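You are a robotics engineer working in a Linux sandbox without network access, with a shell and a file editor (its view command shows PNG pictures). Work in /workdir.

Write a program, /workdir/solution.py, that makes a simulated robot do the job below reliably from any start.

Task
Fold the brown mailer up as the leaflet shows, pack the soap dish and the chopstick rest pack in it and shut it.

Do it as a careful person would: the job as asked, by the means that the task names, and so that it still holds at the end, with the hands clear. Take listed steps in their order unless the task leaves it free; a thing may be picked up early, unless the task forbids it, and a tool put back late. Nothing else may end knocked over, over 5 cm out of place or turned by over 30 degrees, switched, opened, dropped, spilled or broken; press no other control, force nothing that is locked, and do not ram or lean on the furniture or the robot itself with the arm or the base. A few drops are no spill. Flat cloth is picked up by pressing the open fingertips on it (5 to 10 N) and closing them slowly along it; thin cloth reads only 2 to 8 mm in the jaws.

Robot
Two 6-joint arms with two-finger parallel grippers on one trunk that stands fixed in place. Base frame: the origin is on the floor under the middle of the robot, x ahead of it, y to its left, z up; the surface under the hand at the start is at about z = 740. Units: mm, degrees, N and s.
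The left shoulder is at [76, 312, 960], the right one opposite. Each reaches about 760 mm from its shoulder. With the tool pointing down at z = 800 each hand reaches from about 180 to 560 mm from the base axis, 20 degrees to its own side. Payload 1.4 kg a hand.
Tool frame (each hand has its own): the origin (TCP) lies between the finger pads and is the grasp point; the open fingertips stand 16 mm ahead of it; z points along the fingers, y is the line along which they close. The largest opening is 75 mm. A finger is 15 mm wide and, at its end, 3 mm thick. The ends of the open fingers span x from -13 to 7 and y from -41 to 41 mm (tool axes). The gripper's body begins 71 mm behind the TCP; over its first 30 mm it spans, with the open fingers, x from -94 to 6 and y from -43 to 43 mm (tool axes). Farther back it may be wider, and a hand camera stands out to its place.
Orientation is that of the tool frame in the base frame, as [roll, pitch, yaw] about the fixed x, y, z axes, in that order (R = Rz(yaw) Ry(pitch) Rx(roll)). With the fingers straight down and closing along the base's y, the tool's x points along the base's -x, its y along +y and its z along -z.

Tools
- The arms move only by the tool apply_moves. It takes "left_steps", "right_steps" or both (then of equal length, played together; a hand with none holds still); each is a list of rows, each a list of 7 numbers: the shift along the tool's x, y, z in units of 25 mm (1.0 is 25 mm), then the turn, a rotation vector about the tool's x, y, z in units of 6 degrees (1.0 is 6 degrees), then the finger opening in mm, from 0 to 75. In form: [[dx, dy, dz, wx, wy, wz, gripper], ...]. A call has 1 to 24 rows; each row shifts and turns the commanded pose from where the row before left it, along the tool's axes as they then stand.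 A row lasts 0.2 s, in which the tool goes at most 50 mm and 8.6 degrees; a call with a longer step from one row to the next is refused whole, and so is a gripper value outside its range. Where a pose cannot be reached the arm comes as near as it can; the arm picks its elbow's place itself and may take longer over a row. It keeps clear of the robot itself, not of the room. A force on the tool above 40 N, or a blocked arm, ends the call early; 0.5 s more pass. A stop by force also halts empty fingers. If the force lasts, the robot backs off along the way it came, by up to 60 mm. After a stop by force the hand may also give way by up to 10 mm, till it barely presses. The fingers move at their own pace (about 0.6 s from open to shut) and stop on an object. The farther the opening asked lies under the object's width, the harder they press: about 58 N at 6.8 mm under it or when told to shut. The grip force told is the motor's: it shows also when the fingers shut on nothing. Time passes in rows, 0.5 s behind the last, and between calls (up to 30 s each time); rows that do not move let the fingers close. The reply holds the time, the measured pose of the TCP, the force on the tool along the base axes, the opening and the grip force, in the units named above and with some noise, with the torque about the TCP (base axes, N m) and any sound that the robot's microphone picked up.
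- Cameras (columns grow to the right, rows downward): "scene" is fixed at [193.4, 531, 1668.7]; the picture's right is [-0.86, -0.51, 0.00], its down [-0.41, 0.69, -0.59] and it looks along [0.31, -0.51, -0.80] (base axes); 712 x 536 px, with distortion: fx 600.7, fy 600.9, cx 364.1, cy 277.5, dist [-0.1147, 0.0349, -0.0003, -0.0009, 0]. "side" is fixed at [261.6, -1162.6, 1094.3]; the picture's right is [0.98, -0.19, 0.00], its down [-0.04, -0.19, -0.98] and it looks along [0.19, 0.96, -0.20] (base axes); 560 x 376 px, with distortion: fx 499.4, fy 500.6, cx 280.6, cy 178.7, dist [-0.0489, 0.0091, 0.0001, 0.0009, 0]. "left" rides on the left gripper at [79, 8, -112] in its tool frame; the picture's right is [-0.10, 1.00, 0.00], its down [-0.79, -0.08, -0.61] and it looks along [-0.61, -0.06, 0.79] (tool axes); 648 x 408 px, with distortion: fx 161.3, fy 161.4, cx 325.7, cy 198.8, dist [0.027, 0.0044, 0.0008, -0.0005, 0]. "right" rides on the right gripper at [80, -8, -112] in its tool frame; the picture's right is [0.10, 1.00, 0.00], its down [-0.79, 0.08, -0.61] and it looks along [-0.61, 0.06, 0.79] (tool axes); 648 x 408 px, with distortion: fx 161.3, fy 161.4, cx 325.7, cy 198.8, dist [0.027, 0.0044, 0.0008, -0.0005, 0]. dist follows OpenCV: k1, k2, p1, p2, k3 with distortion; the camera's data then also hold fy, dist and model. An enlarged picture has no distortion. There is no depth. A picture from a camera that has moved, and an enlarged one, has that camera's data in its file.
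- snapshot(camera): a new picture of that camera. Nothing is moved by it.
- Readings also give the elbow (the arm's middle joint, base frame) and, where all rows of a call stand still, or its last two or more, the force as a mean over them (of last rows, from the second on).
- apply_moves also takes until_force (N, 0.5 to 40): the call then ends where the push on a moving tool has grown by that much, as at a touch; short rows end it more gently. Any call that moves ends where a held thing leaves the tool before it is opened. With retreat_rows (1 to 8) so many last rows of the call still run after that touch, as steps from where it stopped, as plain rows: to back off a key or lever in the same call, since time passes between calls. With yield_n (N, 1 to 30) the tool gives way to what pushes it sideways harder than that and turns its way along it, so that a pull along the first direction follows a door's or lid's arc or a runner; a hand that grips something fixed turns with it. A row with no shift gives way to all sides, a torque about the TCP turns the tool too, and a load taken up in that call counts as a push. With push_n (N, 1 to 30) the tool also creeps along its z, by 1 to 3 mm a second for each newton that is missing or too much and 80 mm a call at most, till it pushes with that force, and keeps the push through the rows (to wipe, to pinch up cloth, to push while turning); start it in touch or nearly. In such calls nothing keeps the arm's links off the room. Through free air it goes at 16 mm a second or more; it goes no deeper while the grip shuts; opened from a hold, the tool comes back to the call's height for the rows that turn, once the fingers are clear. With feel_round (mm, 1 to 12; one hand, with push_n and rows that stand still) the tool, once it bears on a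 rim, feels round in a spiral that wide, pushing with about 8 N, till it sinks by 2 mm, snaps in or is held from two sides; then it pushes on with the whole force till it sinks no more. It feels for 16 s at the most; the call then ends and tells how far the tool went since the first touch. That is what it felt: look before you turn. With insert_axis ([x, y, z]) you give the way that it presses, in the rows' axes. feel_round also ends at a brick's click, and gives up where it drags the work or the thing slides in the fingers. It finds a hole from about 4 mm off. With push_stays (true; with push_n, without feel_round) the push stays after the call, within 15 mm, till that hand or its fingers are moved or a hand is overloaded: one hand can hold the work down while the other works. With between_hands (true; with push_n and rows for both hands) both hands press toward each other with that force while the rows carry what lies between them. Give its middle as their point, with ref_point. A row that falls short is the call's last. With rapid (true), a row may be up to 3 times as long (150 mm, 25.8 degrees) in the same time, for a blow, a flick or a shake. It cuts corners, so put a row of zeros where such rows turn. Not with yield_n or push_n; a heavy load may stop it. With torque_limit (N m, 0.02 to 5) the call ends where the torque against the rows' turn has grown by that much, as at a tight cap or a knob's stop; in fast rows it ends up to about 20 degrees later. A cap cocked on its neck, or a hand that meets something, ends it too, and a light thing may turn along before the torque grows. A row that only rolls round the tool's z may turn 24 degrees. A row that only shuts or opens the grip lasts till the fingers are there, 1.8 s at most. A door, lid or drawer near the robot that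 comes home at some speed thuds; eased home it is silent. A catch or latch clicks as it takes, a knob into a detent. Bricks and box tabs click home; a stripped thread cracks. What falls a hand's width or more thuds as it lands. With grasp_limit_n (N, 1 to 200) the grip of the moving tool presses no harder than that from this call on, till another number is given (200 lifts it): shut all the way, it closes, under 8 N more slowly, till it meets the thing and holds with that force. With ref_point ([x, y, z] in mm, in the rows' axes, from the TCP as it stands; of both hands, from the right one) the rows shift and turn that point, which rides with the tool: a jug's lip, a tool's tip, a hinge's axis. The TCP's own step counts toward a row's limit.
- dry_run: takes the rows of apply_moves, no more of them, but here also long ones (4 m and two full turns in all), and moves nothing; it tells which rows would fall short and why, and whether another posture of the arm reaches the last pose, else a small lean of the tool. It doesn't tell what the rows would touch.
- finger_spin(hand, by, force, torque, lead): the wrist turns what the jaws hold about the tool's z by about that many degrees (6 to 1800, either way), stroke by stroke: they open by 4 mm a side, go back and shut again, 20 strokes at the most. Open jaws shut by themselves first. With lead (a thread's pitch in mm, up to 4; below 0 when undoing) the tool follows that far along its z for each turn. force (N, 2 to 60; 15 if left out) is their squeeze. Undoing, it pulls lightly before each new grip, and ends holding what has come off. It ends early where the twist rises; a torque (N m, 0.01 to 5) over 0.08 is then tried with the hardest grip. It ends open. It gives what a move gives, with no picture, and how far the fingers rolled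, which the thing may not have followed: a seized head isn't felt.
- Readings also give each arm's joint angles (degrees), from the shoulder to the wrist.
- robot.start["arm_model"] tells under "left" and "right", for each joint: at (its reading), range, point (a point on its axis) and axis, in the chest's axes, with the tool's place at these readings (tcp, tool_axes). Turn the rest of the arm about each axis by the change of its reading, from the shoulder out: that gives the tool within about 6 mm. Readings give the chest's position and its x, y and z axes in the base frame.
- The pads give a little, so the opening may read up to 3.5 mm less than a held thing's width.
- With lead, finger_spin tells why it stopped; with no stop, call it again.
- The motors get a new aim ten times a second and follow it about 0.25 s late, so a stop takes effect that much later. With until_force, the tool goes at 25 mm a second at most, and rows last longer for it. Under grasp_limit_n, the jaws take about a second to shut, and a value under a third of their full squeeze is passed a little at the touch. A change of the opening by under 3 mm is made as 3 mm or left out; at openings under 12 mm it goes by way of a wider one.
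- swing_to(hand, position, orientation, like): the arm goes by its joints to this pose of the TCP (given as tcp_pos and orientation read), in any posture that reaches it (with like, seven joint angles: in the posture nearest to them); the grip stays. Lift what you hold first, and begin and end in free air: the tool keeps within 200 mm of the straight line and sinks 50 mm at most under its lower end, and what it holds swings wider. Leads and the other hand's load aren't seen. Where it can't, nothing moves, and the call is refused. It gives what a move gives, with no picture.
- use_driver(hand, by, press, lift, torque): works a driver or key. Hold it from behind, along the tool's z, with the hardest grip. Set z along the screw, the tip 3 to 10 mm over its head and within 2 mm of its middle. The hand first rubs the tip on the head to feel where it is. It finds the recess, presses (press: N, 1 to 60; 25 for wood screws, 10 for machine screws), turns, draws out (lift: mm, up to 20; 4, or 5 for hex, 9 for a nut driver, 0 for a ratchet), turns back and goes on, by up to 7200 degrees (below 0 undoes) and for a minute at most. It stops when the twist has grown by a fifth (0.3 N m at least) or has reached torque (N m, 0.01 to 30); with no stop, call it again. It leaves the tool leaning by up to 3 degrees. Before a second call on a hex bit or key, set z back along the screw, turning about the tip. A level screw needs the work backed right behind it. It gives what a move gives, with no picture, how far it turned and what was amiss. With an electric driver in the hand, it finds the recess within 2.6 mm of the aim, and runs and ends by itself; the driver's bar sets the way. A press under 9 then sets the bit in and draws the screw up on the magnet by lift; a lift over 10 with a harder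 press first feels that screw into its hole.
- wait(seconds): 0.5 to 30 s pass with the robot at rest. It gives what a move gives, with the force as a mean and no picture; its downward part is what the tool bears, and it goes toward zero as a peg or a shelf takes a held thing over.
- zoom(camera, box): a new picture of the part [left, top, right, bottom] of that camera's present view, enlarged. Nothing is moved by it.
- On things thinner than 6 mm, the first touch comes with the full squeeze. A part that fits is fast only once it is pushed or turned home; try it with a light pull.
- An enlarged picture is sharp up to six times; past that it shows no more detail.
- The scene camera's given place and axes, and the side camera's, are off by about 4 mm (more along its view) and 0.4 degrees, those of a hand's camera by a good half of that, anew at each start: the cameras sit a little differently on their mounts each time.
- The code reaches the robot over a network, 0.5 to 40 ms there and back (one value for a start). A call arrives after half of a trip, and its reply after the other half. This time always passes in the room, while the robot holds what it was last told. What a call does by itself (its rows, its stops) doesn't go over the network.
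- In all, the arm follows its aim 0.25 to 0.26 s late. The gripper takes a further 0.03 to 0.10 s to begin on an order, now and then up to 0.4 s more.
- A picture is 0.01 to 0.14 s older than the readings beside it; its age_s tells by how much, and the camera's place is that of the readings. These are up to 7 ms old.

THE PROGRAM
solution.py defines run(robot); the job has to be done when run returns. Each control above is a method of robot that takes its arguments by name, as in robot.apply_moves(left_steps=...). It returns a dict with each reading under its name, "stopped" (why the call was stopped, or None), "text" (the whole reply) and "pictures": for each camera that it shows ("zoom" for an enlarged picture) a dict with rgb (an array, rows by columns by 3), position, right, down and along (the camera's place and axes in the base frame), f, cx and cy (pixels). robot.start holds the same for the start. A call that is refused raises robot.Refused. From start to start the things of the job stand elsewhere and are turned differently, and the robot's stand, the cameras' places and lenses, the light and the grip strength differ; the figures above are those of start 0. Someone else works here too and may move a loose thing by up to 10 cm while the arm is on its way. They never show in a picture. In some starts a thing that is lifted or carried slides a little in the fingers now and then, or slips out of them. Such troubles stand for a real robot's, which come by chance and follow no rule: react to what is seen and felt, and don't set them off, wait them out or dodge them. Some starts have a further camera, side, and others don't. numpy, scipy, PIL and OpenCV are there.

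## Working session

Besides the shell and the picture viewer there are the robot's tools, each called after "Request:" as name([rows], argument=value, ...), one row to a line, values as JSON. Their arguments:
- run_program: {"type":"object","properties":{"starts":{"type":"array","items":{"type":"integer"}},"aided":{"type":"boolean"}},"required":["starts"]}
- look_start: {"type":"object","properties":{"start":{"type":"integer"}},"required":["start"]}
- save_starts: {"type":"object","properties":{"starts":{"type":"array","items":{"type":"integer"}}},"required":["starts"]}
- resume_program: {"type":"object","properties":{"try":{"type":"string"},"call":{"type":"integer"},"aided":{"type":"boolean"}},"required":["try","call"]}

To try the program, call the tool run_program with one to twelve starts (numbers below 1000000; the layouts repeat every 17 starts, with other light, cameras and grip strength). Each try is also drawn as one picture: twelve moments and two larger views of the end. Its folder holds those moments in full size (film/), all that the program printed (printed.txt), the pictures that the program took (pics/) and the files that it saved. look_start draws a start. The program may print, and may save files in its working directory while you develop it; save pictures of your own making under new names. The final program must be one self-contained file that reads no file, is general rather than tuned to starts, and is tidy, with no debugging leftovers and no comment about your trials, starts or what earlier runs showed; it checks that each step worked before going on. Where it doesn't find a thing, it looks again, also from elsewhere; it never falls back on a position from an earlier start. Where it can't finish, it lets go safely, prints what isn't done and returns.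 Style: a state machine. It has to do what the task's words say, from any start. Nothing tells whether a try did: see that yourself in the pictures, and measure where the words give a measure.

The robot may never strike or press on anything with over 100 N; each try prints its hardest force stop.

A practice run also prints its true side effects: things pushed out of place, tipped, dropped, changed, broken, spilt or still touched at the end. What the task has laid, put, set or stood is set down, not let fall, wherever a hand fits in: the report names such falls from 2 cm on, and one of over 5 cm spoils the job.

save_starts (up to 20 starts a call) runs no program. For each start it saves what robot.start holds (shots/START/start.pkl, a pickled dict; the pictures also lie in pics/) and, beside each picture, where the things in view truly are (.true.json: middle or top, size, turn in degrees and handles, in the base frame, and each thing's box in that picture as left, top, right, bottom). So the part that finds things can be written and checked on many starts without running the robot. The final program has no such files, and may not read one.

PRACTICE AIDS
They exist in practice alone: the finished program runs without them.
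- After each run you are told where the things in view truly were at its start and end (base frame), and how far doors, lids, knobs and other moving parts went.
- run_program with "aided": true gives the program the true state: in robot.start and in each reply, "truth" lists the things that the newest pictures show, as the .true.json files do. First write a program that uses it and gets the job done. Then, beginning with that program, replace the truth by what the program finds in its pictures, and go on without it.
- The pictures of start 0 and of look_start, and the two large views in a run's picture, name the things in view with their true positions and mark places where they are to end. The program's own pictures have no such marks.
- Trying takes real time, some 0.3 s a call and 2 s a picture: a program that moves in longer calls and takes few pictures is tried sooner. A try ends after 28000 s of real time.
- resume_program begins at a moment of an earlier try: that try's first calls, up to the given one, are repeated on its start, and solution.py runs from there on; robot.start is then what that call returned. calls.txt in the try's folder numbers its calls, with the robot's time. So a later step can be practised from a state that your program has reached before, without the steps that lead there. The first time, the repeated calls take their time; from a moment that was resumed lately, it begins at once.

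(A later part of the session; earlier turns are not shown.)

```bash
cd /workdir && cat src/rig.py src/find.py
```

```text
TIP = frame(None, (0, 0, 16))
DOWN = np.diag([-1.0, 1.0, -1.0])
GIVE = np.degrees(1 / vec(80, 80, 80, 20, 20, 20))    # degrees that each joint yields to one N m
DRAG = vec(0.15, 0.45, 0.5, 0.3, 0.15, 0.25)          # degrees that each joint trails by friction
PLATE = (160, 845)                                    # the front and the top of the robot's base plate
BULGES = vec((86, 0, -136, 18), (-44, 0, -182, 45))   # balls round the hand's camera and the wrist


class Trouble(Exception):
    """A step did not work."""


class Aim:
    """A pose for the fingertips, with the opening and the force and torque (N mm) that they are to exert there."""

    def __init__(self, pose, grip=None, force=(0, 0, 0), torque=(0, 0, 0), pace=30.0):
        self.pose, self.grip, self.pace = pose, grip, pace
        self.force, self.torque = np.array(force, float), np.array(torque, float)


def attitude(heading, lean=0.0, roll=0.0, sway=0.0):
    """Tool axes: fingers down, rolled about themselves, tips leaning ahead (and swayed left), then headed."""
    return rot(Z, heading) @ rot(X, sway) @ rot(Y, -lean) @ rot(Z, roll) @ DOWN


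def pad_at(R, point, width, facing):
    """The fingertips' pose that puts the end of one pad, the one that faces this way, at the point."""
    return frame(R, point + np.sign(R[:, 1] @ facing) * R[:, 1] * width / 2)


def rod(a, b, radius):
    along = unit(b - a)
    across = unit(np.cross(along, X if abs(along[0]) < 0.8 else Y))
    return np.array([end + rot(along, turn) @ across * radius for end in (a, b) for turn in range(0, 360, 45)])


def clearance(pose, width, points):
    """Roughly how far the nearest of these points lies outside a hand."""
    x, y, z = apply(inv(pose), points).T
    depths, half = (0, 16, 58, 78, 112, 113), width / 2
    body = np.max([z, -260 - z, x - 7, -x - np.interp(-z, depths, (6, 13, 46, 94, 94, 77)),
                   np.abs(y) - np.interp(-z, depths, (half + 3, half + 7, half + 21, max(half + 27, 45), 45, 33))], 0)
    camera = np.linalg.norm([x - x.clip(0, 86), y, z + 136], axis=0) - 20
    return np.minimum(body, camera).min(initial=99)


class Arm:
    """One arm: its readings, its calibration, and the rows that take its fingertips along a path."""

    def __init__(self, start, hand):
        self.hand = hand
        self.kin = Kinematics(start, hand)
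        self.side = self.kin.side
        self.bias, self.sag, self.mount = np.zeros(6), np.zeros(3), np.zeros(6)
        self.obstacles = np.zeros((0, 3))
        self.read(start)
        self.rest()
        self.camera = inv(self.reading) @ View(start["pictures"][hand]).pose

    def read(self, reply):
        R = Rotation.from_euler("xyz", reply[self.hand + "_orientation"], degrees=True).as_matrix()
        self.reading = frame(R, reply[self.hand + "_tcp_pos"])
        self.q = self.kin.solve(self.reading)[0]
        self.force = np.array(reply[self.hand + "_ft_force"], float)
        self.width = float(np.clip(reply[self.hand + "_grip_width"], 0, 75))

    def rest(self):
        """Take the measured pose as the commanded one, as the robot does after a stop."""
        self.command, self.q_aim, self.trim = self.reading.copy(), self.q.copy(), np.zeros(6)
        self.aim = Aim(self.tip, self.width)

    def error(self, q):
        """How far the joints truly are from their readings: an offset, and a sag under the hand's weight."""
        _, points, axes = self.kin.chain(q)
        hand = points[5] + 80 * self.side * axes[5]
        levers = np.einsum("ni,ni->n", np.cross(hand - points[1:4], -Z), axes[1:4]) / 1000
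        return self.bias + np.r_[0, self.sag * levers, 0, 0]

    @property
    def tool(self):
        return self.kin.chain(self.q + self.error(self.q))[0]

    @property
    def tip(self):
        return self.tool @ TIP

    def room(self, poses):
        """Degrees left to the nearest joint limit, or to the robot's base plate, in the worst of these fingertip poses."""
        poses = np.array(poses)
        x, _, z, _ = np.moveaxis(poses @ np.c_[BULGES[:, :3], np.ones(len(BULGES))].T, 1, 0)
        gaps = np.hypot(np.maximum(x - PLATE[0], 0), np.maximum(z - PLATE[1], 0)) - BULGES[:, 3]
        return float(min(self.kin.solve(poses @ inv(TIP))[1].min(), (gaps.min() - 15) / 3))

    def bearing(self, point):
        """Heading and distance of a point from the arm's base."""
        x, y, _ = point - apply(self.kin.chest, self.kin.base)
        return atan2(y, x), math.hypot(x, y)

    def hulls(self):
        """Convex bodies that enclose the arm."""
        tool, points, axes = self.kin.chain(self.q + self.error(self.q))
        links = [rod(points[1], points[2], 50), rod(points[2], points[3], 62), rod(points[3], points[5], 45),
                 rod(points[4] + 55 * axes[4], points[4] - 55 * axes[4], 38)]
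        return [apply(tool, hull) for hull in hand_hulls(self.width)] + links

    def row(self, aim):
        """The row that leads to this aim, allowing for the joints' friction and softness."""
        q = self.kin.solve(aim.pose @ inv(TIP))[0]
        q = q - self.error(q)
        step = q - self.q_aim
        self.trim += (DRAG * np.sign(step) - self.trim) * (1 - np.exp(-np.abs(step) / 0.3))
        _, points, axes = self.kin.chain(q)
        torque = np.einsum("ni,ni->n", np.cross(aim.pose[:3, 3] - points, aim.force) + aim.torque, axes) / 1000
        command = self.kin.chain(q + self.trim + GIVE * torque)[0]
        change = inv(self.command) @ command
        excess = max(np.linalg.norm(change[:3, 3]) / 49, np.linalg.norm(rotvec(change[:3, :3])) / 8.5, 1.0)
        command = blend(self.command, command, 1 / excess)
        change = inv(self.command) @ command
        self.command, self.q_aim, self.aim = command, q, aim
        return [float(x) for x in (*change[:3, 3] / 25, *rotvec(change[:3, :3]) / 6, np.clip(aim.grip, 0, 75))]

    def spread(self, aims):
        """Fill in the aims so that each is one row from the last."""
        out, last = [], self.aim
        for aim in aims:
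            grip = last.grip if aim.grip is None else aim.grip
            push = np.linalg.norm(aim.force - last.force)
            turn = np.linalg.norm(rotvec(last.pose[:3, :3].T @ aim.pose[:3, :3]))
            count = max(1, math.ceil(max(np.linalg.norm(aim.pose[:3, 3] - last.pose[:3, 3]) / aim.pace,
                                         (turn + push) / 6.0, push / 3.0) - 1e-6))
            out += [Aim(blend(last.pose, aim.pose, s), grip, last.force + s * (aim.force - last.force),
                        last.torque + s * (aim.torque - last.torque)) for s in np.arange(1, count + 1) / count]
            last = out[-1]
        return out

    def route(self, goal, grip=None, height=0.0):
        """Aims that lead to the goal over the obstacles, at no less than this height, turning the way that the joints allow."""
        best, width = (-np.inf, None), max(self.aim.grip, grip or 0)
        for level in TABLE + height + np.arange(0, 181, 30):
            ends = [shifted(T, max(0.0, level - T[2, 3]) * Z) for T in (self.aim.pose, goal)]
            a, b = self.kin.solve(np.array(ends) @ inv(TIP))[0]
            count = math.ceil(max(np.abs(b - a).max() / 11, np.linalg.norm(ends[1][:3, 3] - ends[0][:3, 3]) / 40, 1))
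            poses = []
            for s in np.arange(1, count) / count:
                swung = self.kin.chain(a + s * (b - a))[0] @ TIP
                straight = frame(swung[:3, :3], blend(*ends, s)[:3, 3])
                poses.append(straight if self.room([straight]) > 3 else swung)
            poses = [ends[0], *poses, ends[1]]
            score = min(*(clearance(T, width, self.obstacles) for T in poses), 12) + 100 * min(self.room(poses[1:]), 1)
            best = max(best, (score, poses), key=lambda option: option[0])
            if score == 112:
                break
        return [Aim(best[1][0]), *(Aim(T, grip, pace=40) for T in best[1][1:]), Aim(goal, grip)]


class Rig:
    """The robot with both arms and its cameras."""

    def __init__(self, robot):
        self.robot = robot
        self.arms = {hand: Arm(robot.start, hand) for hand in HANDS}
        self.fixed = {name: View(picture) for name, picture in robot.start["pictures"].items() if name not in HANDS}
        self.calibrated = False
        self.heard = ""

    def send(self, rows, squeeze):
        """Play rows; tells how many were played, which is fewer where the jaws lost touch with what they held."""
        options = {"grasp_limit_n": squeeze} if squeeze else {}
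        reply = self.robot.apply_moves(**{hand + "_steps": steps for hand, steps in rows.items()}, **options)
        for arm in self.arms.values():
            arm.read(reply)
            if "now the measured one" in reply["text"]:
                arm.rest()
        self.heard += reply["text"]
        let_go = re.search(r"row (\d+).*left the tool", reply["stopped"] or "")
        if let_go:
            return int(let_go[1])
        if reply["stopped"] or "out of reach" in reply["text"]:
            raise Trouble(reply["stopped"] or "a pose was out of reach")
        return max(map(len, rows.values()))

    def move(self, paths, squeeze=None):
        """Play a list of aims for each of the given arms, together; squeeze limits the grip force from now on."""
        paths = {arm: arm.spread(aims) for arm, aims in paths.items()}
        for arm, path in paths.items():
            if arm.room([aim.pose for aim in path]) < min(0.0, arm.room([arm.aim.pose]) - 1):
                raise Trouble(f"the {arm.hand} hand cannot reach {np.round(path[-1].pose[:3, 3])}")
        standing = {arm: [arm.aim] for arm in self.arms.values()}
        done, count = 0, max(map(len, paths.values()))
        while done < count:
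            rows = range(done, min(done + 24, count))
            done += self.send({arm.hand: [arm.row(path[min(i, len(path) - 1)]) for i in rows] for arm, path in paths.items()}, squeeze)
            if done < rows.stop:
                paths = {**standing, **paths}

    def settle(self, *arms):
        """In free air, nudge the joints until the readings are at the aim."""
        for _ in range(3):
            rows = {}
            for arm in arms:
                miss, aim = np.linalg.norm(arm.tip[:3, 3] - arm.aim.pose[:3, 3]), arm.aim
                if miss > 14:
                    arm.rest()
                elif miss > 1.2:
                    arm.trim += 0.6 * np.clip(arm.q_aim - arm.q, -1, 1)
                if miss > 1.2:
                    rows[arm.hand] = [arm.row(aim)]
            if not rows:
                break
            self.send(rows, None)

    def view(self, camera, around=None):
        """A new picture, enlarged around some points if given, with its pose corrected and the arms marked in it."""
        if around is None:
            view = View(self.robot.snapshot(camera=camera)["pictures"][camera])
        else:
            whole = self.fixed[camera]
            px = whole.project(around)
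            half = whole.size * np.clip((np.ptp(px, axis=0) / whole.size).max() / 2 + 0.03, 0.12, 0.5)
            middle = np.clip((px.min(0) + px.max(0)) / 2, half, whole.size - half)
            box = [int(x) for x in (*(middle - half), *(middle + half))]
            view = View(self.robot.zoom(camera=camera, box=box)["pictures"]["zoom"])
        view.name = camera
        if camera in HANDS:
            arm = self.arms[camera]
            view.given = arm.tool @ twist(arm.camera[:3, 3], arm.mount) @ arm.camera
            view.pivot = arm.tip[:3, 3]
            mm, degrees = (1.2, 0.35) if self.calibrated else (8, 4)
            loaded = 1 + np.linalg.norm(arm.aim.force) / 6
            view.doubt = np.diag(np.repeat([mm * loaded, degrees * loaded], 3) ** 2)
        else:
            view.given = twist(view.pivot, self.fixed[camera].offset) @ view.pose
            if self.calibrated:
                view.doubt = np.diag(np.repeat([0.4, 0.02], 3) ** 2)
        view.pose = view.given.copy()
        for arm in self.arms.values():
            stalk = [rod(apply(arm.tool, (0, 0, -124)), apply(arm.tool, (105, 0, -124)), 18)]
            cover(view, arm.hulls()[:-4] if arm.hand == camera else arm.hulls() + stalk, 3)
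        return view

    def calibrate(self, sightings, pose):
        """Find the joints' and cameras' errors from views of the flat blank, each fitted to the given pose.

        A sighting is a fitted view with the joint readings at its time. Returns the blank's corrected pose.
        """
        start = {"left": 0, "right": 15, **{name: 36 + 6 * i for i, name in enumerate(self.fixed)}}
        arm_prior = [2.5] * 6 + [1.5] * 3 + [2.0] * 3 + [0.25] * 3
        prior = np.array(arm_prior * 2 + [30, 30, 1, 0.01, 0.01, 10] + [4, 4, 4, 0.4, 0.4, 0.4] * len(self.fixed))

        def take(x):
            for hand, arm in self.arms.items():
                arm.bias, arm.sag, arm.mount = np.split(x[start[hand]:start[hand] + 15], [6, 9])
            for name, whole in self.fixed.items():
                whole.offset = x[start[name]:start[name] + 6]
            return twist(pose[:3, 3], x[30:36])

        def misfit(x):
            shift, out = take(x), [x / prior]
            for view, q in sightings:
                if view.name in HANDS:
                    arm = self.arms[view.name]
                    camera = arm.kin.chain(q + arm.error(q))[0] @ twist(arm.camera[:3, 3], arm.mount) @ arm.camera
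                    centre, scale = view.pivot, np.repeat([0.7, 0.2], 3)
                else:
                    camera = twist(view.pivot, self.fixed[view.name].offset) @ view.given
                    centre, scale = pose[:3, 3], np.repeat([0.3, 0.3], 3)
                gap = shift @ view.pose @ inv(camera)
                out.append(np.r_[apply(gap, centre) - centre, rotvec(gap[:3, :3])] / scale)
            return np.concatenate(out)

        x = np.zeros(len(prior))
        J = np.array([misfit(d) for d in np.eye(len(x)) * 0.01]).T * 100 - 100 * misfit(x)[:, None]
        for _ in range(5):
            x = x - np.linalg.lstsq(J, misfit(x), rcond=None)[0]
        self.calibrated = np.sqrt(np.mean(misfit(x)[len(x):] ** 2)) < 2.0
        shift = take(x * self.calibrated)
        for arm in self.arms.values():
            arm.aim = Aim(arm.kin.chain(arm.q_aim + arm.error(arm.q_aim))[0] @ TIP, arm.aim.grip)
        if not self.calibrated:
            raise Trouble("the views of the blank do not agree")
        return shift @ pose


CELL = 4.0
MAP = np.stack(np.meshgrid(np.arange(-60, 1000, CELL), np.arange(-760, 760, CELL), indexing="ij"), -1)


def from_above(view, z):
    """The view laid on the level z, cell by cell of the map, and where it shows that level."""
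    points = np.column_stack([MAP.reshape(-1, 2), np.full(MAP[..., 0].size, z)])
    px, ok = in_sight(view, points, 1)
    smooth = cv2.GaussianBlur(view.rgb.astype(np.float32), (0, 0), 0.8)
    return sample(smooth, px.reshape(MAP.shape)), ok.reshape(MAP.shape[:2])


def is_blue(rgb):
    tint = chroma(rgb)
    return (tint[..., 1] < -0.2) & (tint.sum(-1) < -0.55)


def is_table(rgb):
    tint = chroma(rgb)
    return (tint[..., 0] < -0.1) & (tint[..., 1] > -0.05) & (rgb.mean(-1) > 20)


def is_card(rgb):
    tint = chroma(rgb)
    return (tint[..., 0] > 0.06) & (tint[..., 1] > 0.2) & (tint.sum(-1) > 0.38) & (rgb.mean(-1) > 35)


def is_pale(rgb):
    return (chroma(rgb)[..., 0] > -0.08) & (rgb.mean(-1) > 90)


ITEMS = {"soap dish": (vec(94, 54, 18), is_blue), "chopstick rest pack": (vec(85, 48, 17), is_pale)}
BLOCK = np.array([(a, b, c) for a in (-0.5, 0.5) for b in (-0.5, 0.5) for c in (0, 1)])
GREEN = np.array([70, 110, 90], np.uint8)    # a colour that counts as table


def best_place(votes, inside, size, yaws, allowed):
    """The pose on the table at which a shape covers the most votes and its surroundings the fewest."""
    cells = np.stack(np.meshgrid(*[np.arange(-size, size + 1, CELL)] * 2, indexing="ij"), -1)
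    best = (-np.inf, None)
    for yaw in yaws:
        shape = inside(cells @ rot(Z, yaw)[:2, :2]).astype(np.float32)
        width = 2 * round(math.sqrt(shape.sum()) / 16 + 2) + 1
        pattern = 2 * shape - cv2.dilate(shape, cv2.getStructuringElement(cv2.MORPH_ELLIPSE, (width, width)))
        score = cv2.filter2D(votes, -1, pattern / np.abs(pattern).sum(), borderType=cv2.BORDER_CONSTANT)
        score[~allowed] = -np.inf
        at = np.unravel_index(np.argmax(score), score.shape)
        if score[at] > best[0]:
            best = (score[at], frame(rot(Z, yaw), (*MAP[at], TABLE)))
    return best


def vote(views, z, is_thing):
    """For each cell of the map, from 1 where the views show the thing to -1 where they show the table."""
    votes, count = np.zeros((2, *MAP.shape[:2]), np.float32)
    for view in views:
        rgb, seen = from_above(view, z)
        seen &= np.linalg.norm(MAP - view.pose[:2, 3], axis=-1) < 2.2 * (view.pose[2, 3] - z)
        votes += seen * (is_thing(rgb).astype(np.float32) - is_table(rgb))
        count += seen
    return votes / np.maximum(count, 1)


def find_blank(views):
    """The flat blank's rough pose."""
    allowed = (MAP[..., 0] > 180) & (MAP[..., 0] < 700)
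    votes = vote(views, TABLE + CARD, is_card)
    return Mailer(best_place(votes, lambda uv: panel_at(uv) >= 0, 320, range(-180, 180, 3), allowed)[1])


def relocate(view, mailer):
    """The rough pose of a partly folded mailer that has been moved, from its silhouette."""
    votes, before = vote([view], TABLE, is_card), from_above(view, TABLE)[1]
    cover(view, mailer.hulls(), 0)
    shadow = (before & ~from_above(view, TABLE)[1]).astype(np.float32)
    centre = mailer.pose[:2, 3]
    allowed = np.linalg.norm(MAP - centre, axis=-1) < 200
    place = best_place(votes, lambda d: sample(shadow, ((d + centre - MAP[0, 0]) / CELL)[..., ::-1]) > 0.5,
                       400, range(-60, 61, 3), allowed)[1]
    return Mailer(place @ frame(rot(Z, mailer.yaw)), mailer.angles)


def find_margins(view, mailer):
    """Where the table begins, and where the free part of it ends at the leaflet (both along x)."""
    cover(view, mailer.hulls(), 4)
    rgb, seen = from_above(view, TABLE)
    x, y = MAP[..., 0], MAP[..., 1]
    table = ndimage.binary_opening(is_table(rgb) & seen, np.ones((3, 3))) & (np.abs(y) < 560) & (x > 160)
    edge = np.percentile(np.where(table, x, 999).min(0)[table.any(0)], 15)
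    upright = ndimage.binary_opening(~is_table(rgb) & seen, np.ones((23, 23)))
    return edge, np.where(upright & (np.abs(y) < 330) & (x > edge + 300), x, 900).min()


def find_item(views, name, mailer, edge):
    """The pose of an item that lies on the table or on a flat part of the mailer, or None."""
    def placed(x):
        return rough @ frame(rot(Z, x[2]), (x[0], x[1], 0))

    def outline(x):
        """How much of the item's outline the views bear out, and how much of it they show (pixels)."""
        total = np.zeros(2)
        for view in seeing:
            hull = cv2.convexHull(view.project(apply(placed(x), BLOCK * size)).astype(np.float32))[:, 0]
            sides = np.roll(hull, -1, 0) - hull
            lengths = np.linalg.norm(sides, axis=1, keepdims=True) + 1e-6
            px = hull + np.linspace(0.15, 0.85, 12)[:, None, None] * sides
            out = 2 * sides[:, ::-1] * (1, -1) / lengths
            free = sample((~view.covered).astype(np.float32), px + out) * lengths[:, 0] / 12
            total += np.sum((sample(view.thing, px - out) - sample(view.thing, px + out)) * free), free.sum()
        return total

    size, is_item = ITEMS[name]
    hulls = mailer.hulls()
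    flat = [i for i, hull in enumerate(hulls) if hull[:, 2].max() < TABLE + 10]
    for view in views:
        learn_card(view, mailer)
        cover(view, [hull for i, hull in enumerate(hulls) if i not in flat], 2)
        view.rgb = np.where((silhouette(view, [hulls[i] for i in flat], 2) & view.brown)[..., None], GREEN, view.rgb)
        view.thing = cv2.GaussianBlur((~is_table(cv2.GaussianBlur(view.rgb, (0, 0), 0.7))).astype(np.float32), (0, 0), 1.2)
    votes = vote(views, TABLE + 0.7 * size[2], is_item)
    allowed = (MAP[..., 0] > edge) & (MAP[..., 0] < 760) & (np.abs(MAP[..., 1]) < 620)
    for _ in range(3):
        score, rough = best_place(votes, lambda uv: np.all(np.abs(uv) < size[:2] / 2 + 2, -1), 72, range(0, 180, 6), allowed)
        if score < 0.35:
            break
        rough[2, 3] += CARD * (panel_at((inv(mailer.pose) @ rough)[:2, 3]) in flat)
        seeing = [view for view in views if in_sight(view, apply(rough, BLOCK * size))[1].sum() >= 3]
        simplex = np.vstack([np.zeros(3), 3 * np.eye(3)])
        best = optimize.minimize(lambda x: -outline(x)[0], simplex[0], method="Nelder-Mead",
                                 options={"initial_simplex": simplex, "xatol": 0.1, "fatol": 0.05}).x
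        borne, shown = outline(best)
        FOUND.append(f'{score:.2f} {borne/shown:.2f}/{shown:.0f}')
        if borne > 0.45 * shown:
            return placed(best)
        allowed &= np.linalg.norm(MAP - rough[:2, 3], axis=-1) > 60
    return None
FOUND=[]
```

```bash
cd /workdir && cat src/work.py
```

```text
FULL = 200.0                      # the grip limit that means none
CENTRE = frame(None, (0, 60, 0))  # the middle of the flat blank
DEPTH = ndimage.distance_transform_edt(RASTER > 0) / 2


class Crease:
    """A place on a crease, with the directions in which its panel lies flat (out) and rises (up)."""

    def __init__(self, mailer, name, along=0.0):
        parent, point, axis, _ = PANELS[name]
        T = mailer.frames()[NAMES.index(parent)]
        self.point = apply(T, vec(*point, CARD / 2 + 0.5) + along * np.abs(axis))
        self.axis, self.up = T[:3, :3] @ axis, T[:3, 2]
        self.out = np.cross(self.up, self.axis)

    def ray(self, angle):
        return cos(angle) * self.out + sin(angle) * self.up

    def at(self, angle, radius, behind=0.0):
        """A point of the panel at this fold, or behind its outer face."""
        return self.point + radius * self.ray(angle) - behind * self.ray(angle + 90)

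    def hand(self, tilt, lean, way):
        """Tool axes with the jaws across the crease, tilted toward the parent panel and leaning along the crease."""
        ahead = way * self.axis
        level = np.column_stack([ahead, np.cross(self.up, ahead), self.up])
        return rot(self.axis, tilt) @ level @ attitude(0, lean)


class Worker:
    """The skills that the job is made of."""

    def __init__(self, robot):
        self.rig = Rig(robot)
        self.left, self.right = self.arms = [self.rig.arms[hand] for hand in HANDS]
        self.mailer = None
        self.edge = self.far = None
        self.fast = {}         # the creases that are locked, with their angles
        self.carrier = None    # the arm that holds an item

    def look(self, *outcomes, **unsure):
        """Bring the mailer's model up to date; tells how far its corners have moved.

        Each outcome names the angles that some creases may have now; the one that fits the pictures best is kept.
        """
        before = self.mailer
        for attempt in range(3):
            guesses = [before.copy(**{**angles, **self.fast}) for angles in outcomes or [{}]]
            if attempt:
                guesses = [relocate(self.rig.view("scene"), guess) for guess in guesses]
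            if attempt == 2:
                unsure = {**dict.fromkeys(FOLDS, 20), **unsure}
            corners = np.vstack([hull for guess in guesses for hull in guess.hulls()])
            views = [self.rig.view(name, corners) for name in self.rig.fixed] + [self.rig.view(hand) for hand in HANDS]
            found = max((track(copy.deepcopy(views), guess, unsure, self.fast) for guess in guesses), key=lambda fit: fit.support)
            found = mend(views, found, self.fast)
            if found.quality > 0.5:
                self.mailer = found
                self.left.obstacles = self.right.obstacles = facing_points(found.frames(), GRID_PANEL, GRID, views[0].pivot)[0]
                return np.linalg.norm(found.hulls()[0] - before.hulls()[0], axis=1).max()
        raise Trouble("the mailer is not to be seen as expected")

    def park(self, *arms):
        places = {arm: frame(attitude(arm.side * 35, 15), (300, -arm.side * 400, TABLE + 190)) for arm in arms}
        away = {arm: arm.route(place, None, 110) for arm, place in places.items()
                if not np.allclose(place, arm.aim.pose, atol=0.1)}
        if away:
            self.rig.move(away)

    def approach(self, plan, height=90):
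        """Bring the hands to the start of a plan, and plan anew while the mailer is found moved."""
        for _ in range(4):
            paths = plan()
            self.rig.move({arm: arm.route(path[0].pose, path[0].grip, height) for arm, path in paths.items()}, FULL)
            if self.look() < 10:
                return plan()
        raise Trouble("the mailer does not stay in place")

    def easiest(self, arm, path, crease, leans=(0, 10, 20)):
        """The path at a crease with the first lean that leaves the joints enough room, or else the most."""
        return max((path(crease, lean, way) for lean in leans for way in (1, -1)),
                   key=lambda aims: min(arm.room([aim.pose for aim in aims]), 12))

    def let_go(self):
        """Set down what is carried, open the jaws and take both hands away from the work."""
        paths = {}
        for arm in self.arms:
            pose = arm.aim.pose
            if arm is self.carrier and arm.width > 30:
                pose = frame(pose[:3, :3], (*pose[:2, 3], TABLE + 8))
                self.rig.move({arm: [Aim(pose, 0, pace=8)]})
            back = max((shifted(pose, -d * pose[:3, 2]) for d in (60, 40, 20, 0)), key=lambda T: min(arm.room([T]), 1))
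            paths[arm] = [*[Aim(pose, min(arm.width + 20, 75) * (arm.width > 1))] * 3, Aim(back, pace=15)]
        self.carrier = None
        self.rig.move(paths, FULL)
        self.rig.settle(*self.arms)
        self.park(*self.arms)

    def lookouts(self):
        """Yields where the hands stand, and then at each of the further places to look from."""
        yield
        for x, y in ((440, 330), (360, 500), (390, 150)):
            self.rig.move({arm: arm.route(frame(attitude(0, 25), (x, -arm.side * y, TABLE + 220)), 0, 200) for arm in self.arms})
            yield

    def locate(self, name):
        """The pose of an item."""
        for _ in self.lookouts():
            pose = find_item([self.rig.view(camera) for camera in ("scene", *HANDS)], name, self.mailer, self.edge)
            if pose is not None:
                return pose
        raise Trouble(f"the {name} is not to be seen")

    def transfer(self, name, ways):
        """Carry an item. ways(arm, item) lists the choices, each as a cost and the fingertips' poses from taking to putting."""
        def plan(item):
            options = []
            for arm in self.arms:
                for cost, poses in ways(arm, item):
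                    room = arm.room([*poses, shifted(poses[0], 50 * Z)])
                    options.append((20 * min(room, 8) + 0.05 * (room - arm.bearing(item[:3, 3])[1]) - cost, arm, poses))
            return max(options, key=lambda option: option[0])[1:]

        arm, poses = plan(self.locate(name))
        for _ in range(4):
            self.park(*(other for other in self.arms if other is not arm))
            self.rig.move({arm: arm.route(shifted(poses[1], 25 * Z), 75, 90)}, FULL)
            self.look()
            before, (arm, poses) = poses, plan(self.locate(name))
            if np.linalg.norm(poses[0] - before[0]) < 12:
                break
        take, *between, above, put = poses
        self.rig.move({arm: arm.route(shifted(take, 22 * Z), 75, poses[1][2, 3] - TABLE)})
        self.rig.settle(arm)
        self.rig.move({arm: [Aim(take, 75, pace=8)]})
        self.rig.move({arm: [Aim(take, 0)] * 6}, 10)
        self.carrier = arm
        self.rig.move({arm: [Aim(shifted(take, 15 * Z), pace=8), *(Aim(pose, pace=20) for pose in (*between, above))]})
        self.rig.settle(arm)
        if abs(arm.width - ITEMS[name][0][1]) > 8:
            raise Trouble(f"the {name} is not in the hand")
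        self.rig.move({arm: [Aim(frame(put[:3, :3], (*above[:2, 3], put[2, 3] + 10)), pace=12), Aim(put, force=-1.5 * Z, pace=4)]})
        self.carrier = None
        self.rig.move({arm: [*[Aim(put, arm.width + 10)] * 3, Aim(above, pace=15)]})
        return arm

    def slide(self, goal):
        """One stroke that drags the flat blank toward a pose, under a fingertip of each hand."""
        def plan():
            start = self.mailer.pose @ CENTRE
            shift = 1.3 * ((goal @ CENTRE)[:3, 3] - start[:3, 3]) * (1, 1, 0)
            shift *= min(1.0, 130 / np.linalg.norm(shift))
            outline = apply(inv(start), np.vstack(self.mailer.hulls()))
            for share in (1, 0.6, 0.3, 0):
                turn = share * np.clip(1.25 * wrap(yaw_of(goal) - self.mailer.yaw), -55, 55)
                poses = [frame(rot(Z, s * turn) @ start[:3, :3], start[:3, 3] + s * shift) for s in np.linspace(0, 1, 13)]
                reach = [apply(T, outline)[:, 0].max() for T in poses]
                if max(reach) <= max(self.far - 15, reach[0]):
                    break
            paths = {}
            for arm in self.arms:
                toward = start[:3, :3].T @ rot(Z, -turn / 2) @ (-arm.side * Y)
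                spots = [radius * toward + Z * (CARD + 1) for radius in range(160, 60, -5)]
                spot = next(p for p in spots if DEPTH[tuple(((apply(CENTRE, p)[:2] - RASTER_ORIGIN) * 2).astype(int)[::-1])] > 14)
                points = [apply(T, spot) for T in poses]
                heading, distance = max(map(arm.bearing, points), key=lambda bearing: bearing[1])
                R = max((attitude(heading, lean) for lean in (np.clip((distance - 440) / 4, 10, 35), 10, 0, -10, -20)),
                        key=lambda axes: min(arm.room([frame(axes, p) for p in points]), 10))
                pull = [3.5 * unit(b - a) - 5 * Z for a, b in zip(points, points[1:])]
                paths[arm] = [Aim(frame(R, points[0] + 40 * Z), 0), Aim(frame(R, points[0]), pace=10),
                              Aim(frame(R, points[0]), force=-5 * Z),
                              *(Aim(frame(R, p), force=f) for p, f in zip(points[1:], pull)),
                              Aim(frame(R, points[-1])), Aim(frame(R, points[-1] + 70 * Z))]
            return paths

        self.rig.move(self.approach(plan, 60))
        self.mailer = find_blank([self.rig.view(camera) for camera in ("scene", *HANDS)])
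        self.look()

    def lever(self, arm, name, length, along, tilt, leans=(0, 10, 20)):
        """Raise a panel a step: one finger pins its parent while the other lifts its edge as the hand tilts."""
        double = name.startswith("inner")
        rest = min(self.mailer.angles[name] * (1 + double), 48.0)
        pin, bite = 69 + 2 * double - length * cos(rest), length * sin(rest)
        press, squeeze, tilt = ((22, 12, 42) if double else (22, 20, 24)) if bite < 5 else (16, 13, tilt)
        moment = 190 if name in ("front", "tuck") else 110
        tilts = np.linspace(0, tilt, math.ceil(tilt / 5) + 1)[1:]
        lifts = np.minimum(1.0, (bite + pin * sin(tilts)) / length)
        widths = pin * cos(tilts) + length * np.sqrt(1 - lifts ** 2)
        shut = lifts[-1] > 0.7
        last = pin * cos(tilt) + 3 if shut else widths[-1]

        def path(crease, lean, way):
            foot = crease.point - pin * crease.out + (2 + 5 * sin(lean)) * Z

            def aim(tilt, width, grip, force, moment=0.0, share=1.0):
                T = pad_at(crease.hand(tilt, lean, way), foot + 3 * Z * sin(max(tilt, 0)), width, crease.out)
                return Aim(T, grip, -force * Z, share * np.cross(foot - T[:3, 3], -force * Z) + moment * crease.axis, 4)

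            down = aim(-2.2, 75, 75, 0)
            leave = frame(crease.hand(0, lean, way), crease.point + 10 * crease.out + 40 * Z)
            return [Aim(shifted(down.pose, Z * (bite + 25)), 75), Aim(shifted(down.pose, 5 * Z), pace=10),
                    down, aim(-2.2, 75, 75, press, 0, 0.7), *[aim(-2.2, 69 + 2 * double, 58, press, 0, 0.7)] * 5,
                    *(aim(t, w, max(w - 9, pin * cos(t) + 3), press, moment * min(t / 14, 1 + t / 100))
                      for t, w in zip(tilts, widths)),
                    *(aim(tilt, w, max(w - 9, last), press, 1.5 * moment) for w in np.linspace(widths[-1], last, 8 * shut)),
                    *[aim(tilt, last, last - 9 * (not shut), press, 1.3 * moment)] * 2,
                    *(aim(tilt, w, w, 0.7 * press) for w in np.linspace(last, 75, 5)[1:]),
                    aim(tilt, 75, 75, 0), Aim(leave), Aim(shifted(leave, 45 * Z))]

        def plan():
            return {arm: self.easiest(arm, path, Crease(self.mailer, "top" + name[-1] if double else name, along), leans)}

        aims = self.approach(plan)[arm]
        self.rig.move({arm: aims[:2]})
        self.rig.settle(arm)
        reached = tilt + (90 if shut else math.degrees(math.asin(lifts[-1])))
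        self.rig.move({arm: aims[2:]}, squeeze)
        self.look({name: 0.55 * (reached / (1 + double) - 11)}, **{name: (8 + 0.15 * reached) / (1 + double)})

    def pin(self, arm, name, behind, along, tilt, force, leans=(0, 10, 20)):
        """A path on which closed fingers press the floor down, this far behind one of its creases."""
        def path(crease, lean, way):
            height = 1 + 3 * sin(abs(tilt)) + 5 * sin(lean)
            spot = frame(crease.hand(tilt, lean, way), crease.point - behind * crease.out + height * Z)
            return [Aim(shifted(spot, 30 * Z), 0), Aim(spot, pace=10), Aim(spot, force=-force * Z)]

        return self.easiest(arm, path, Crease(self.mailer, name, along), leans)

    def scoop(self, arm, name, along, edge, angle, moment, leans=(0, 10, 20)):
        """A path on which one finger slips under a raised edge and folds the crease up to this angle."""
        def path(crease, lean, way):
            def aim(a, inset, load, height=0.0):
                R = crease.hand(np.interp(a, (80, 145), (-58, -35)), lean, way)
                point = crease.at(a, length - inset, np.interp(a, (0, 15, 120), (0, 1.5, 2))) + height * Z
                force = load * moment * np.interp(a, (0, 20, 145), (0, 0.5, 1)) / (length - inset) * crease.ray(a + 90)
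                return Aim(pad_at(R, point, 22, Z), 22, force, pace=10)

            reach, gap = (edge - crease.point) @ crease.out, edge[2] - TABLE
            length, rest = math.hypot(reach, gap), atan2(gap, reach)
            low = np.clip(gap / 2 - 2, 2, 4) + 5 * sin(lean)
            first, last = aim(0, -12, 0, low), aim(0.45 * angle - 10, -15, 0)
            return [Aim(shifted(first.pose, 30 * Z), 22), first, aim(0, length - reach + min(gap - 3, 12), 0, low),
                    *(aim(a, 14, 1) for a in np.linspace(rest + 700 / length, angle, 16)), *[aim(angle, 14, 1)] * 2,
                    *(aim(s * angle, 14, 2 * s - 1) for s in (0.85, 0.7, 0.5)), last, Aim(shifted(last.pose, 30 * (Z + crease.out)))]

        return self.easiest(arm, path, Crease(self.mailer, name, along), leans)

    def hold_and_push(self, holder, pusher, plan, finish=None):
        """Play a plan in which one hand holds the mailer down while the other follows its path."""
        paths = self.approach(lambda: dict(zip((holder, pusher), plan())))
        self.rig.move({holder: paths[holder], pusher: paths[pusher][:2]})
        self.rig.settle(pusher)
        self.rig.move({pusher: paths[pusher][2:]})
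        if finish:
            finish()
        self.rig.move({holder: [paths[holder][1]] * 3 + paths[holder][:1]})

    def carry(self, goal):
        """Move the mailer over the table to a pose, held by its front wall."""
        def plan():
            crease, options = Crease(self.mailer, "front"), []
            angle = min(self.mailer.angles["front"] + 8, 90)
            before = [arm for arm in self.arms if apply(inv(self.mailer.pose) @ arm.kin.chest, arm.kin.base)[1] < -150]
            for arm, along, lean, way, share in itertools.product(before or self.arms, (30, -30), (0, 15), (1, -1), (1, 0.7, 0.4)):
                hold = frame(crease.hand(angle - 90, lean, way), crease.at(angle - 4, 38) + along * crease.axis)
                poses = [blend(self.mailer.pose, goal, s) @ inv(self.mailer.pose) @ hold for s in np.linspace(0, share, 7)]
                poses = [shifted(hold, -50 * hold[:3, 2]), *poses, shifted(poses[-1], -50 * poses[-1][:3, 2])]
                room = arm.room(poses)
                options.append((10 * min(room, 8) + 30 * share + 0.1 * (room - lean), arm, poses))
            _, arm, poses = max(options, key=lambda option: option[0])
            self.park(*(other for other in self.arms if other is not arm))
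            return {arm: [Aim(poses[0], 30), Aim(poses[1], pace=12), *[Aim(poses[1], 0)] * 4,
                          *(Aim(T, pace=15) for T in poses[2:-1]), *[Aim(poses[-2], 30)] * 3, Aim(poses[-1])]}

        for _ in range(4):
            miss = inv(goal) @ self.mailer.pose
            if np.linalg.norm(miss[:2, 3]) < 15 and abs(yaw_of(miss)) < 5:
                return
            paths = self.approach(plan, 110)
            (aims,) = paths.values()
            self.rig.move(paths)
            self.mailer.pose = aims[-2].pose @ inv(aims[1].pose) @ self.mailer.pose
            self.look(front=5)
        raise Trouble("the mailer could not be brought to its place")
```

```bash
cd /workdir && cat src/job.py | head -250
```

```text
class Job(Worker):
    """The states of the job. Each does a step, checks it and names the state that follows."""

    locked = ""       # the tags of the side walls that are home
    packed = False

    def survey(self):
        """Find the blank and the table's margins, and calibrate the arms and cameras on the blank."""
        self.park(*self.arms)
        views = [self.rig.view(camera) for camera in ("scene", *HANDS)]
        blank = find_blank(views)
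        for view in views:
            learn_card(view, blank)
        blank = fit_mailer(views, blank, FLAT, {}, (24, 18, 14, 10, 7, 5, 4, 3, 3))
        middle, sightings = apply(blank.pose @ CENTRE, np.zeros(3)), []
        for dx, dy, z, lean, roll, sway in ((0, 170, 110, 0, 0, 0), (-60, 110, 50, 25, -45, 10), (0, 140, 60, 15, 60, 0),
                                            (30, 150, 40, 20, 10, 40), (-40, 130, 60, 10, 100, 0), (0, 260, 100, 10, 20, 0)):
            centre = vec(np.clip(middle[0], 350, 440) + dx, np.clip(middle[1], -50, 50), TABLE + z)
            self.rig.move({arm: [Aim(frame(attitude(arm.side * 25, lean, arm.side * roll, arm.side * sway),
                                           centre - arm.side * dy * Y), 0)] for arm in self.arms}, FULL)
            sightings += [(self.rig.view(arm.hand), arm.q) for arm in self.arms]
        sightings += [(self.rig.view(name, np.vstack(blank.hulls())), None) for name in self.rig.fixed]
        good = []
        for view, q in sightings:
            learn_card(view, blank)
            if fit_mailer([view], blank, [1e-3] * 6, {}, (24, 24, 18, 14, 10, 10, 7, 5, 4, 3, 3)).quality > 0.65:
                good.append((view, q))
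        names = [view.name for view, _ in good]
        if min(names.count(hand) for hand in HANDS) < 4 or "scene" not in names:
            raise Trouble("the blank is not to be seen well")
        self.mailer = Mailer(self.rig.calibrate(good, blank.pose))
        self.edge, self.far = find_margins(self.rig.view("scene"), self.mailer)
        return "clear_table"

    def clear_table(self):
        """Put the items aside, out of the blank's way."""
        def ways(arm, item):
            spot = (max(self.edge + 80, 380), math.copysign(465, item[1, 3]), TABLE)
            across = rot(Z, arm.bearing(item[:3, 3])[0]) @ Y
            for yaw, way, lean in itertools.product(range(0, 360, 30), (0, 180), range(0, 31, 5)):
                R = rot(across, -lean) @ attitude(yaw_of(item) + way)
                take = frame(R, item[:3, 3] + Z * (4 + 30 * abs(R[2, 1])))
                put = frame(rot(Z, yaw), spot) @ inv(item) @ take
                if abs(wrap(yaw - yaw_of(item))) < 120:
                    yield lean + 120 * abs(R[2, 1]) + abs(sin(yaw)), [take, shifted(take, 25 * Z), shifted(put, 25 * Z), put]

        for name in ITEMS:
            place = self.locate(name)[:3, 3]
            if abs(place[1]) < 430 or place[0] > 480:
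                self.transfer(name, ways)
                return "clear_table"
        return "place_blank"

    def place_blank(self):
        """Drag the blank until it lies crosswise, with its lid to one side."""
        side = 1 if abs(self.mailer.yaw) > 90 else -1
        self.lid_arm, self.front_arm = (self.right, self.left)[::side]
        goal = frame(rot(Z, 90 + 90 * side), (np.clip(self.far - 285, 365, 400), 40 * side, TABLE))
        miss = inv(goal) @ self.mailer.pose
        if np.linalg.norm(miss[:2, 3]) < 18 and abs(yaw_of(miss)) < 6:
            return "lift_edges"
        self.slide(goal)
        return "place_blank"

    def lift_edges(self):
        """Bend the tuck flap and the front wall up far enough for a finger to get under them."""
        if self.mailer.angles["tuck"] < 22:
            self.park(self.front_arm)
            self.lever(self.lid_arm, "tuck", 54.2, 0, 50)
        elif self.mailer.angles["front"] < 11:
            self.park(self.lid_arm)
            self.lever(self.front_arm, "front", 60, -30 * np.sign(self.mailer.pose[0, 0]), 48)
        else:
            return "raise_walls"
        return "lift_edges"

    def raise_walls(self):
        """Press the front wall flat, hold the blank down by it and press the back wall flat too, so that both stay upright."""
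        def lift(crease, lean, way):
            def aim(angle, radius, moment):
                R = crease.hand(np.interp(angle, (90, 145), (-58, -35)), lean, way)
                return Aim(frame(R, crease.at(angle, radius, 3 * (angle > 60))), 0, moment / radius * crease.ray(angle + 90), pace=15)

            tuck = self.mailer.angles["tuck"]
            under = 176 + max(54 * cos(tuck) - (54 * sin(tuck) - 8.5) / 1.28, 10)
            first = aim(1.3, under + 25, 0)
            return [Aim(shifted(first.pose, 30 * Z), 0), first, aim(1.3, under, 0), aim(8, under - 8, 100),
                    *(aim(a, min(under - 14, 196), 250) for a in range(16, 61, 11)),
                    *(aim(a, r, 280) for a, r in ((66, 170), (70, 130), (75, 90), (82, 60))),
                    *(aim(a, 46, np.interp(a, (90, 135, 160), (250, 380, 1000))) for a in range(90, 171, 8))]

        def plan():
            return {back: self.pin(back, "back", 48, -along, -40, 22),
                    front: self.scoop(front, "front", along, self.mailer.point("front", along, -117.5), 138, 420)}

        def lean_on(arm, angle, force, tilt):
            crease = creases[arm]
            return Aim(frame(rot(crease.axis, tilt) @ axes[arm], crease.at(angle, 46, 4) + 2.5 * crease.out), 0,
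                       -force * (Z + 0.18 * crease.out), pace=8)

        front, back, along = self.front_arm, self.lid_arm, -33 * np.sign(self.mailer.pose[0, 0])
        paths = self.approach(plan)
        creases = {front: Crease(self.mailer, "front", along), back: Crease(self.mailer, "back", -along)}
        lifting = self.easiest(back, lift, creases[back])
        axes = {front: paths[front][-6].pose[:3, :3], back: lifting[-1].pose[:3, :3]}
        self.rig.move({back: paths[back], front: paths[front][:2]})
        self.rig.settle(front)
        self.rig.move({front: paths[front][2:-5] + [lean_on(front, 140, 16, -20)]})
        self.rig.move({back: paths[back][1::-1]})
        self.rig.move({back: back.route(lifting[0].pose, 0, 60) + lifting[1:2]})
        self.rig.move({front: [lean_on(front, 155, 20, -20), lean_on(front, 170, 22, -20)]})
        self.rig.settle(back)
        self.rig.move({back: lifting[2:]})
        self.rig.robot.wait(seconds=10)
        self.rig.move({back: [lean_on(back, 160, 19, -20)]})
        self.rig.move({front: [lean_on(front, 160, 14, 10)] * 10})
        self.rig.move({front: [lean_on(front, 160, 14, -20)]})
        for arm in (back, front):
            away = frame(rot(creases[arm].axis, -20) @ axes[arm], creases[arm].at(30, 110))
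            self.rig.move({arm: [*(lean_on(arm, a, (a - 90) / 8, -20) for a in (150, 130, 110, 90)), Aim(away, pace=15)]})
        ears = [name for name in CREASES if "ear" in name]
        self.look(dict(front=90, back=90, lid=-25, **dict.fromkeys(ears, -25)),
                  front=10, back=10, lid=10, tuck=8, **dict.fromkeys(ears, 12))
        return "turn_box"

    def turn_box(self):
        """Turn the mailer's front to the robot, so that each hand has one side of it."""
        self.carry(frame(rot(Z, -90), (415, 0, TABLE)))
        return "lift_side" if len(self.locked) < 2 else "fold_wings" if self.packed else "pack"

    @property
    def side(self):
        """The side of the mailer that is folded next: its tag, the hand on that side and the other hand."""
        return ("L", self.left, self.right) if self.locked else ("R", self.right, self.left)

    def side_edge(self, tag):
        return self.mailer.point("inner" + tag, 223.3 if tag == "R" else -223.3, 0)

    def pin_beside(self, holder, tag):
        return self.pin(holder, "outer" + tag, 128, -4, 22, 11, (20,))

    def lift_side(self):
        """Lever the edge of the side wall off the table."""
        tag, arm, other = self.side
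        if self.side_edge(tag)[2] > TABLE + 9 or self.mailer.angles["outer" + tag] > 25:
            return "fold_ears"
        self.park(other)
        self.lever(arm, "inner" + tag, 65, -2, 42, (26,))
        return "lift_side"

    def fold_ears(self):
        """Push each ear in until it nearly touches its wall, so that it stays square."""
        def sweep(side, _, way):
            def aim(angle, load):
                R = side.hand(np.interp(angle, (70, 150), (-46, -60)),
                              np.interp(angle, (30, 110), (2, 8) if wall == "front" else (12, 30)), way)
                point = ear.at(max(angle, 0), 41, np.interp(angle, (0, 60), (14, 5))) + 53 * (ear.ray(min(angle, 0)) - ear.out)
                return Aim(frame(R, point), 0, 2 * load * ear.ray(angle + 90), pace=12)

            ear, rest = Crease(self.mailer, name, 76 if wall == "back" else -76), self.mailer.angles[name]
            first, last = aim(rest - 20, 0), aim(65, 0)
            return [Aim(shifted(first.pose, 45 * side.out + 25 * Z), 0), first, *(aim(a, 1) for a in np.linspace(rest + 10, 165, 12)),
                    *[aim(165, 1)] * 20, aim(130, 0.5), aim(95, 0), last, Aim(shifted(last.pose, 60 * side.out + 25 * Z))]

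        tag, pusher, holder = self.side
        for wall in ("back", "front"):
            name = f"{wall}_ear{tag}"
            if self.mailer.angles[name] < 80 and self.mailer.angles["outer" + tag] < 25:
                self.hold_and_push(holder, pusher, lambda: (
                    self.pin_beside(holder, tag), self.easiest(pusher, sweep, Crease(self.mailer, "outer" + tag), (0,))))
                self.look({name: 93, wall: 83}, **{name: 20, wall: 5})
                return "fold_ears"
        return "square_walls"

    def square_walls(self):
        """Push the front and back walls upright again, so that their ears lie low enough for the side walls."""
        def push(side, lean, way):
            crease = Crease(self.mailer, wall, 83 if tag == "R" else -83)
            first, last = (frame(side.hand(-63, lean, way), crease.at(a, 33, 7)) for a in (self.mailer.angles[wall] - 28, 94))
            clear = Aim(shifted(first, 65 * side.out + 20 * Z), 0)
            return [clear, Aim(first), *[Aim(last, force=-4 * crease.out, pace=8)] * 6, Aim(first), clear]

        tag, pusher, holder = self.side
        for wall in ("front", "back"):
            if self.mailer.angles[wall] < 86.5:
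                self.hold_and_push(holder, pusher, lambda: (
                    self.pin_beside(holder, tag), self.easiest(pusher, push, Crease(self.mailer, "outer" + tag), (12,))))
                self.look({wall: 89}, **{wall: 4})
                return "square_walls"
        return "raise_side"

    def look_at_side(self, *outcomes):
        """Look at the side wall; each outcome tells the angles that its foot and its knee may have."""
        tag = self.side[0]
        self.look(*({"outer" + tag: outer, "inner" + tag: knee / 2} for outer, knee in outcomes), front=4, back=4,
                  **{"outer" + tag: 7, "inner" + tag: 7, "front_ear" + tag: 5, "back_ear" + tag: 5})

    def raise_side(self):
        """Fold the side wall up against the ears, and bend its knee."""
        tag, pusher, holder = self.side
        outer, knee = self.mailer.angles["outer" + tag], self.mailer.knee(tag)
        if outer < 25:
            self.hold_and_push(holder, pusher, lambda: (
                self.pin_beside(holder, tag), self.scoop(pusher, "outer" + tag, -4, self.side_edge(tag), 100, 400, (15,))))
            self.look_at_side((42, knee), (outer, knee))
        elif knee < 45:
            self.hold_and_push(holder, pusher, lambda: (self.pin_beside(holder, tag), self.roll(pusher, tag, False)))
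            self.look_at_side((48, 62), (outer, knee))
        else:
            return "roll_side"
        return "raise_side"

    def roll(self, arm, tag, home):
        """A path on which one finger bends a side wall's knee; to roll it home, the jaws then go down over the wall."""
        def path(crease, lean, way):
            def aim(outer, knee, radius, force, behind=0.0):
                angle = outer + knee
                point = (crease.at(outer, 60) + 6.7 * crease.ray(outer + min(0.65 * knee, 90)) + radius * crease.ray(angle)
                         - (behind + np.interp(angle, (150, 190), (4.5, 1.5))) * crease.ray(angle + 90))
                R = crease.hand(np.interp(angle, (100, 190), (-25, 0) if home else (-55, -25)), lean, way)
                return Aim(pad_at(R, point, 38 * home, crease.out), 38 * home, -force * Z - min(force, 1) * crease.out, pace=7)

            outer, knee = self.mailer.angles["outer" + tag], min(self.mailer.knee(tag), 110)
            radius = 8 if home else 20
            first = aim(outer, knee, radius, 0, 18)
            aims = [Aim(shifted(first.pose, 30 * crease.out), first.grip), first,
                    *(aim(a, knee, radius, 1) for a in np.linspace(outer, 90, 6))]
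            if home:
                return [*aims, *[aim(90, 110, 8, 16)] * 5, aim(90, 140, 14, 10), aim(90, 148, 30, 5),
                        *[aim(90, 152, 59, 2)] * 3]
            return [*aims, *(aim(92, k, 20, k / 20) for k in np.linspace(knee, 115, 24)), aim(90, 85, 20, 2),
                    aim(65, 70, 20, 0), aim(40, 55, 20, 0, 20)]

        return self.easiest(arm, path, Crease(self.mailer, "outer" + tag, -4), (22,))

    def roll_side(self):
        """Roll the inner wall over the ears, squeeze its foot past the slots and ease it back until the tabs click in."""
        def squeeze():
            wide = pusher.aim
            shut = shifted(wide.pose, (wide.grip - 12) / 2 * Crease(self.mailer, "outer" + tag).out)
            for ease in (0.4, 0.7, 0.2, 0.4):
                self.rig.move({pusher: [Aim(shut, 0)] * 6})
                if pusher.width < 10:
                    self.rig.move({pusher: [Aim(shut, pusher.width + ease, -3 * Z)] * 10})
                if "click" in self.rig.heard:
                    break
                self.rig.move({pusher: [Aim(shut, pusher.width + 4)] * 2})
            self.rig.move({pusher: [*[Aim(shut, 26)] * 4, Aim(shifted(shut, -85 * shut[:3, 2]), pace=15)]})
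```

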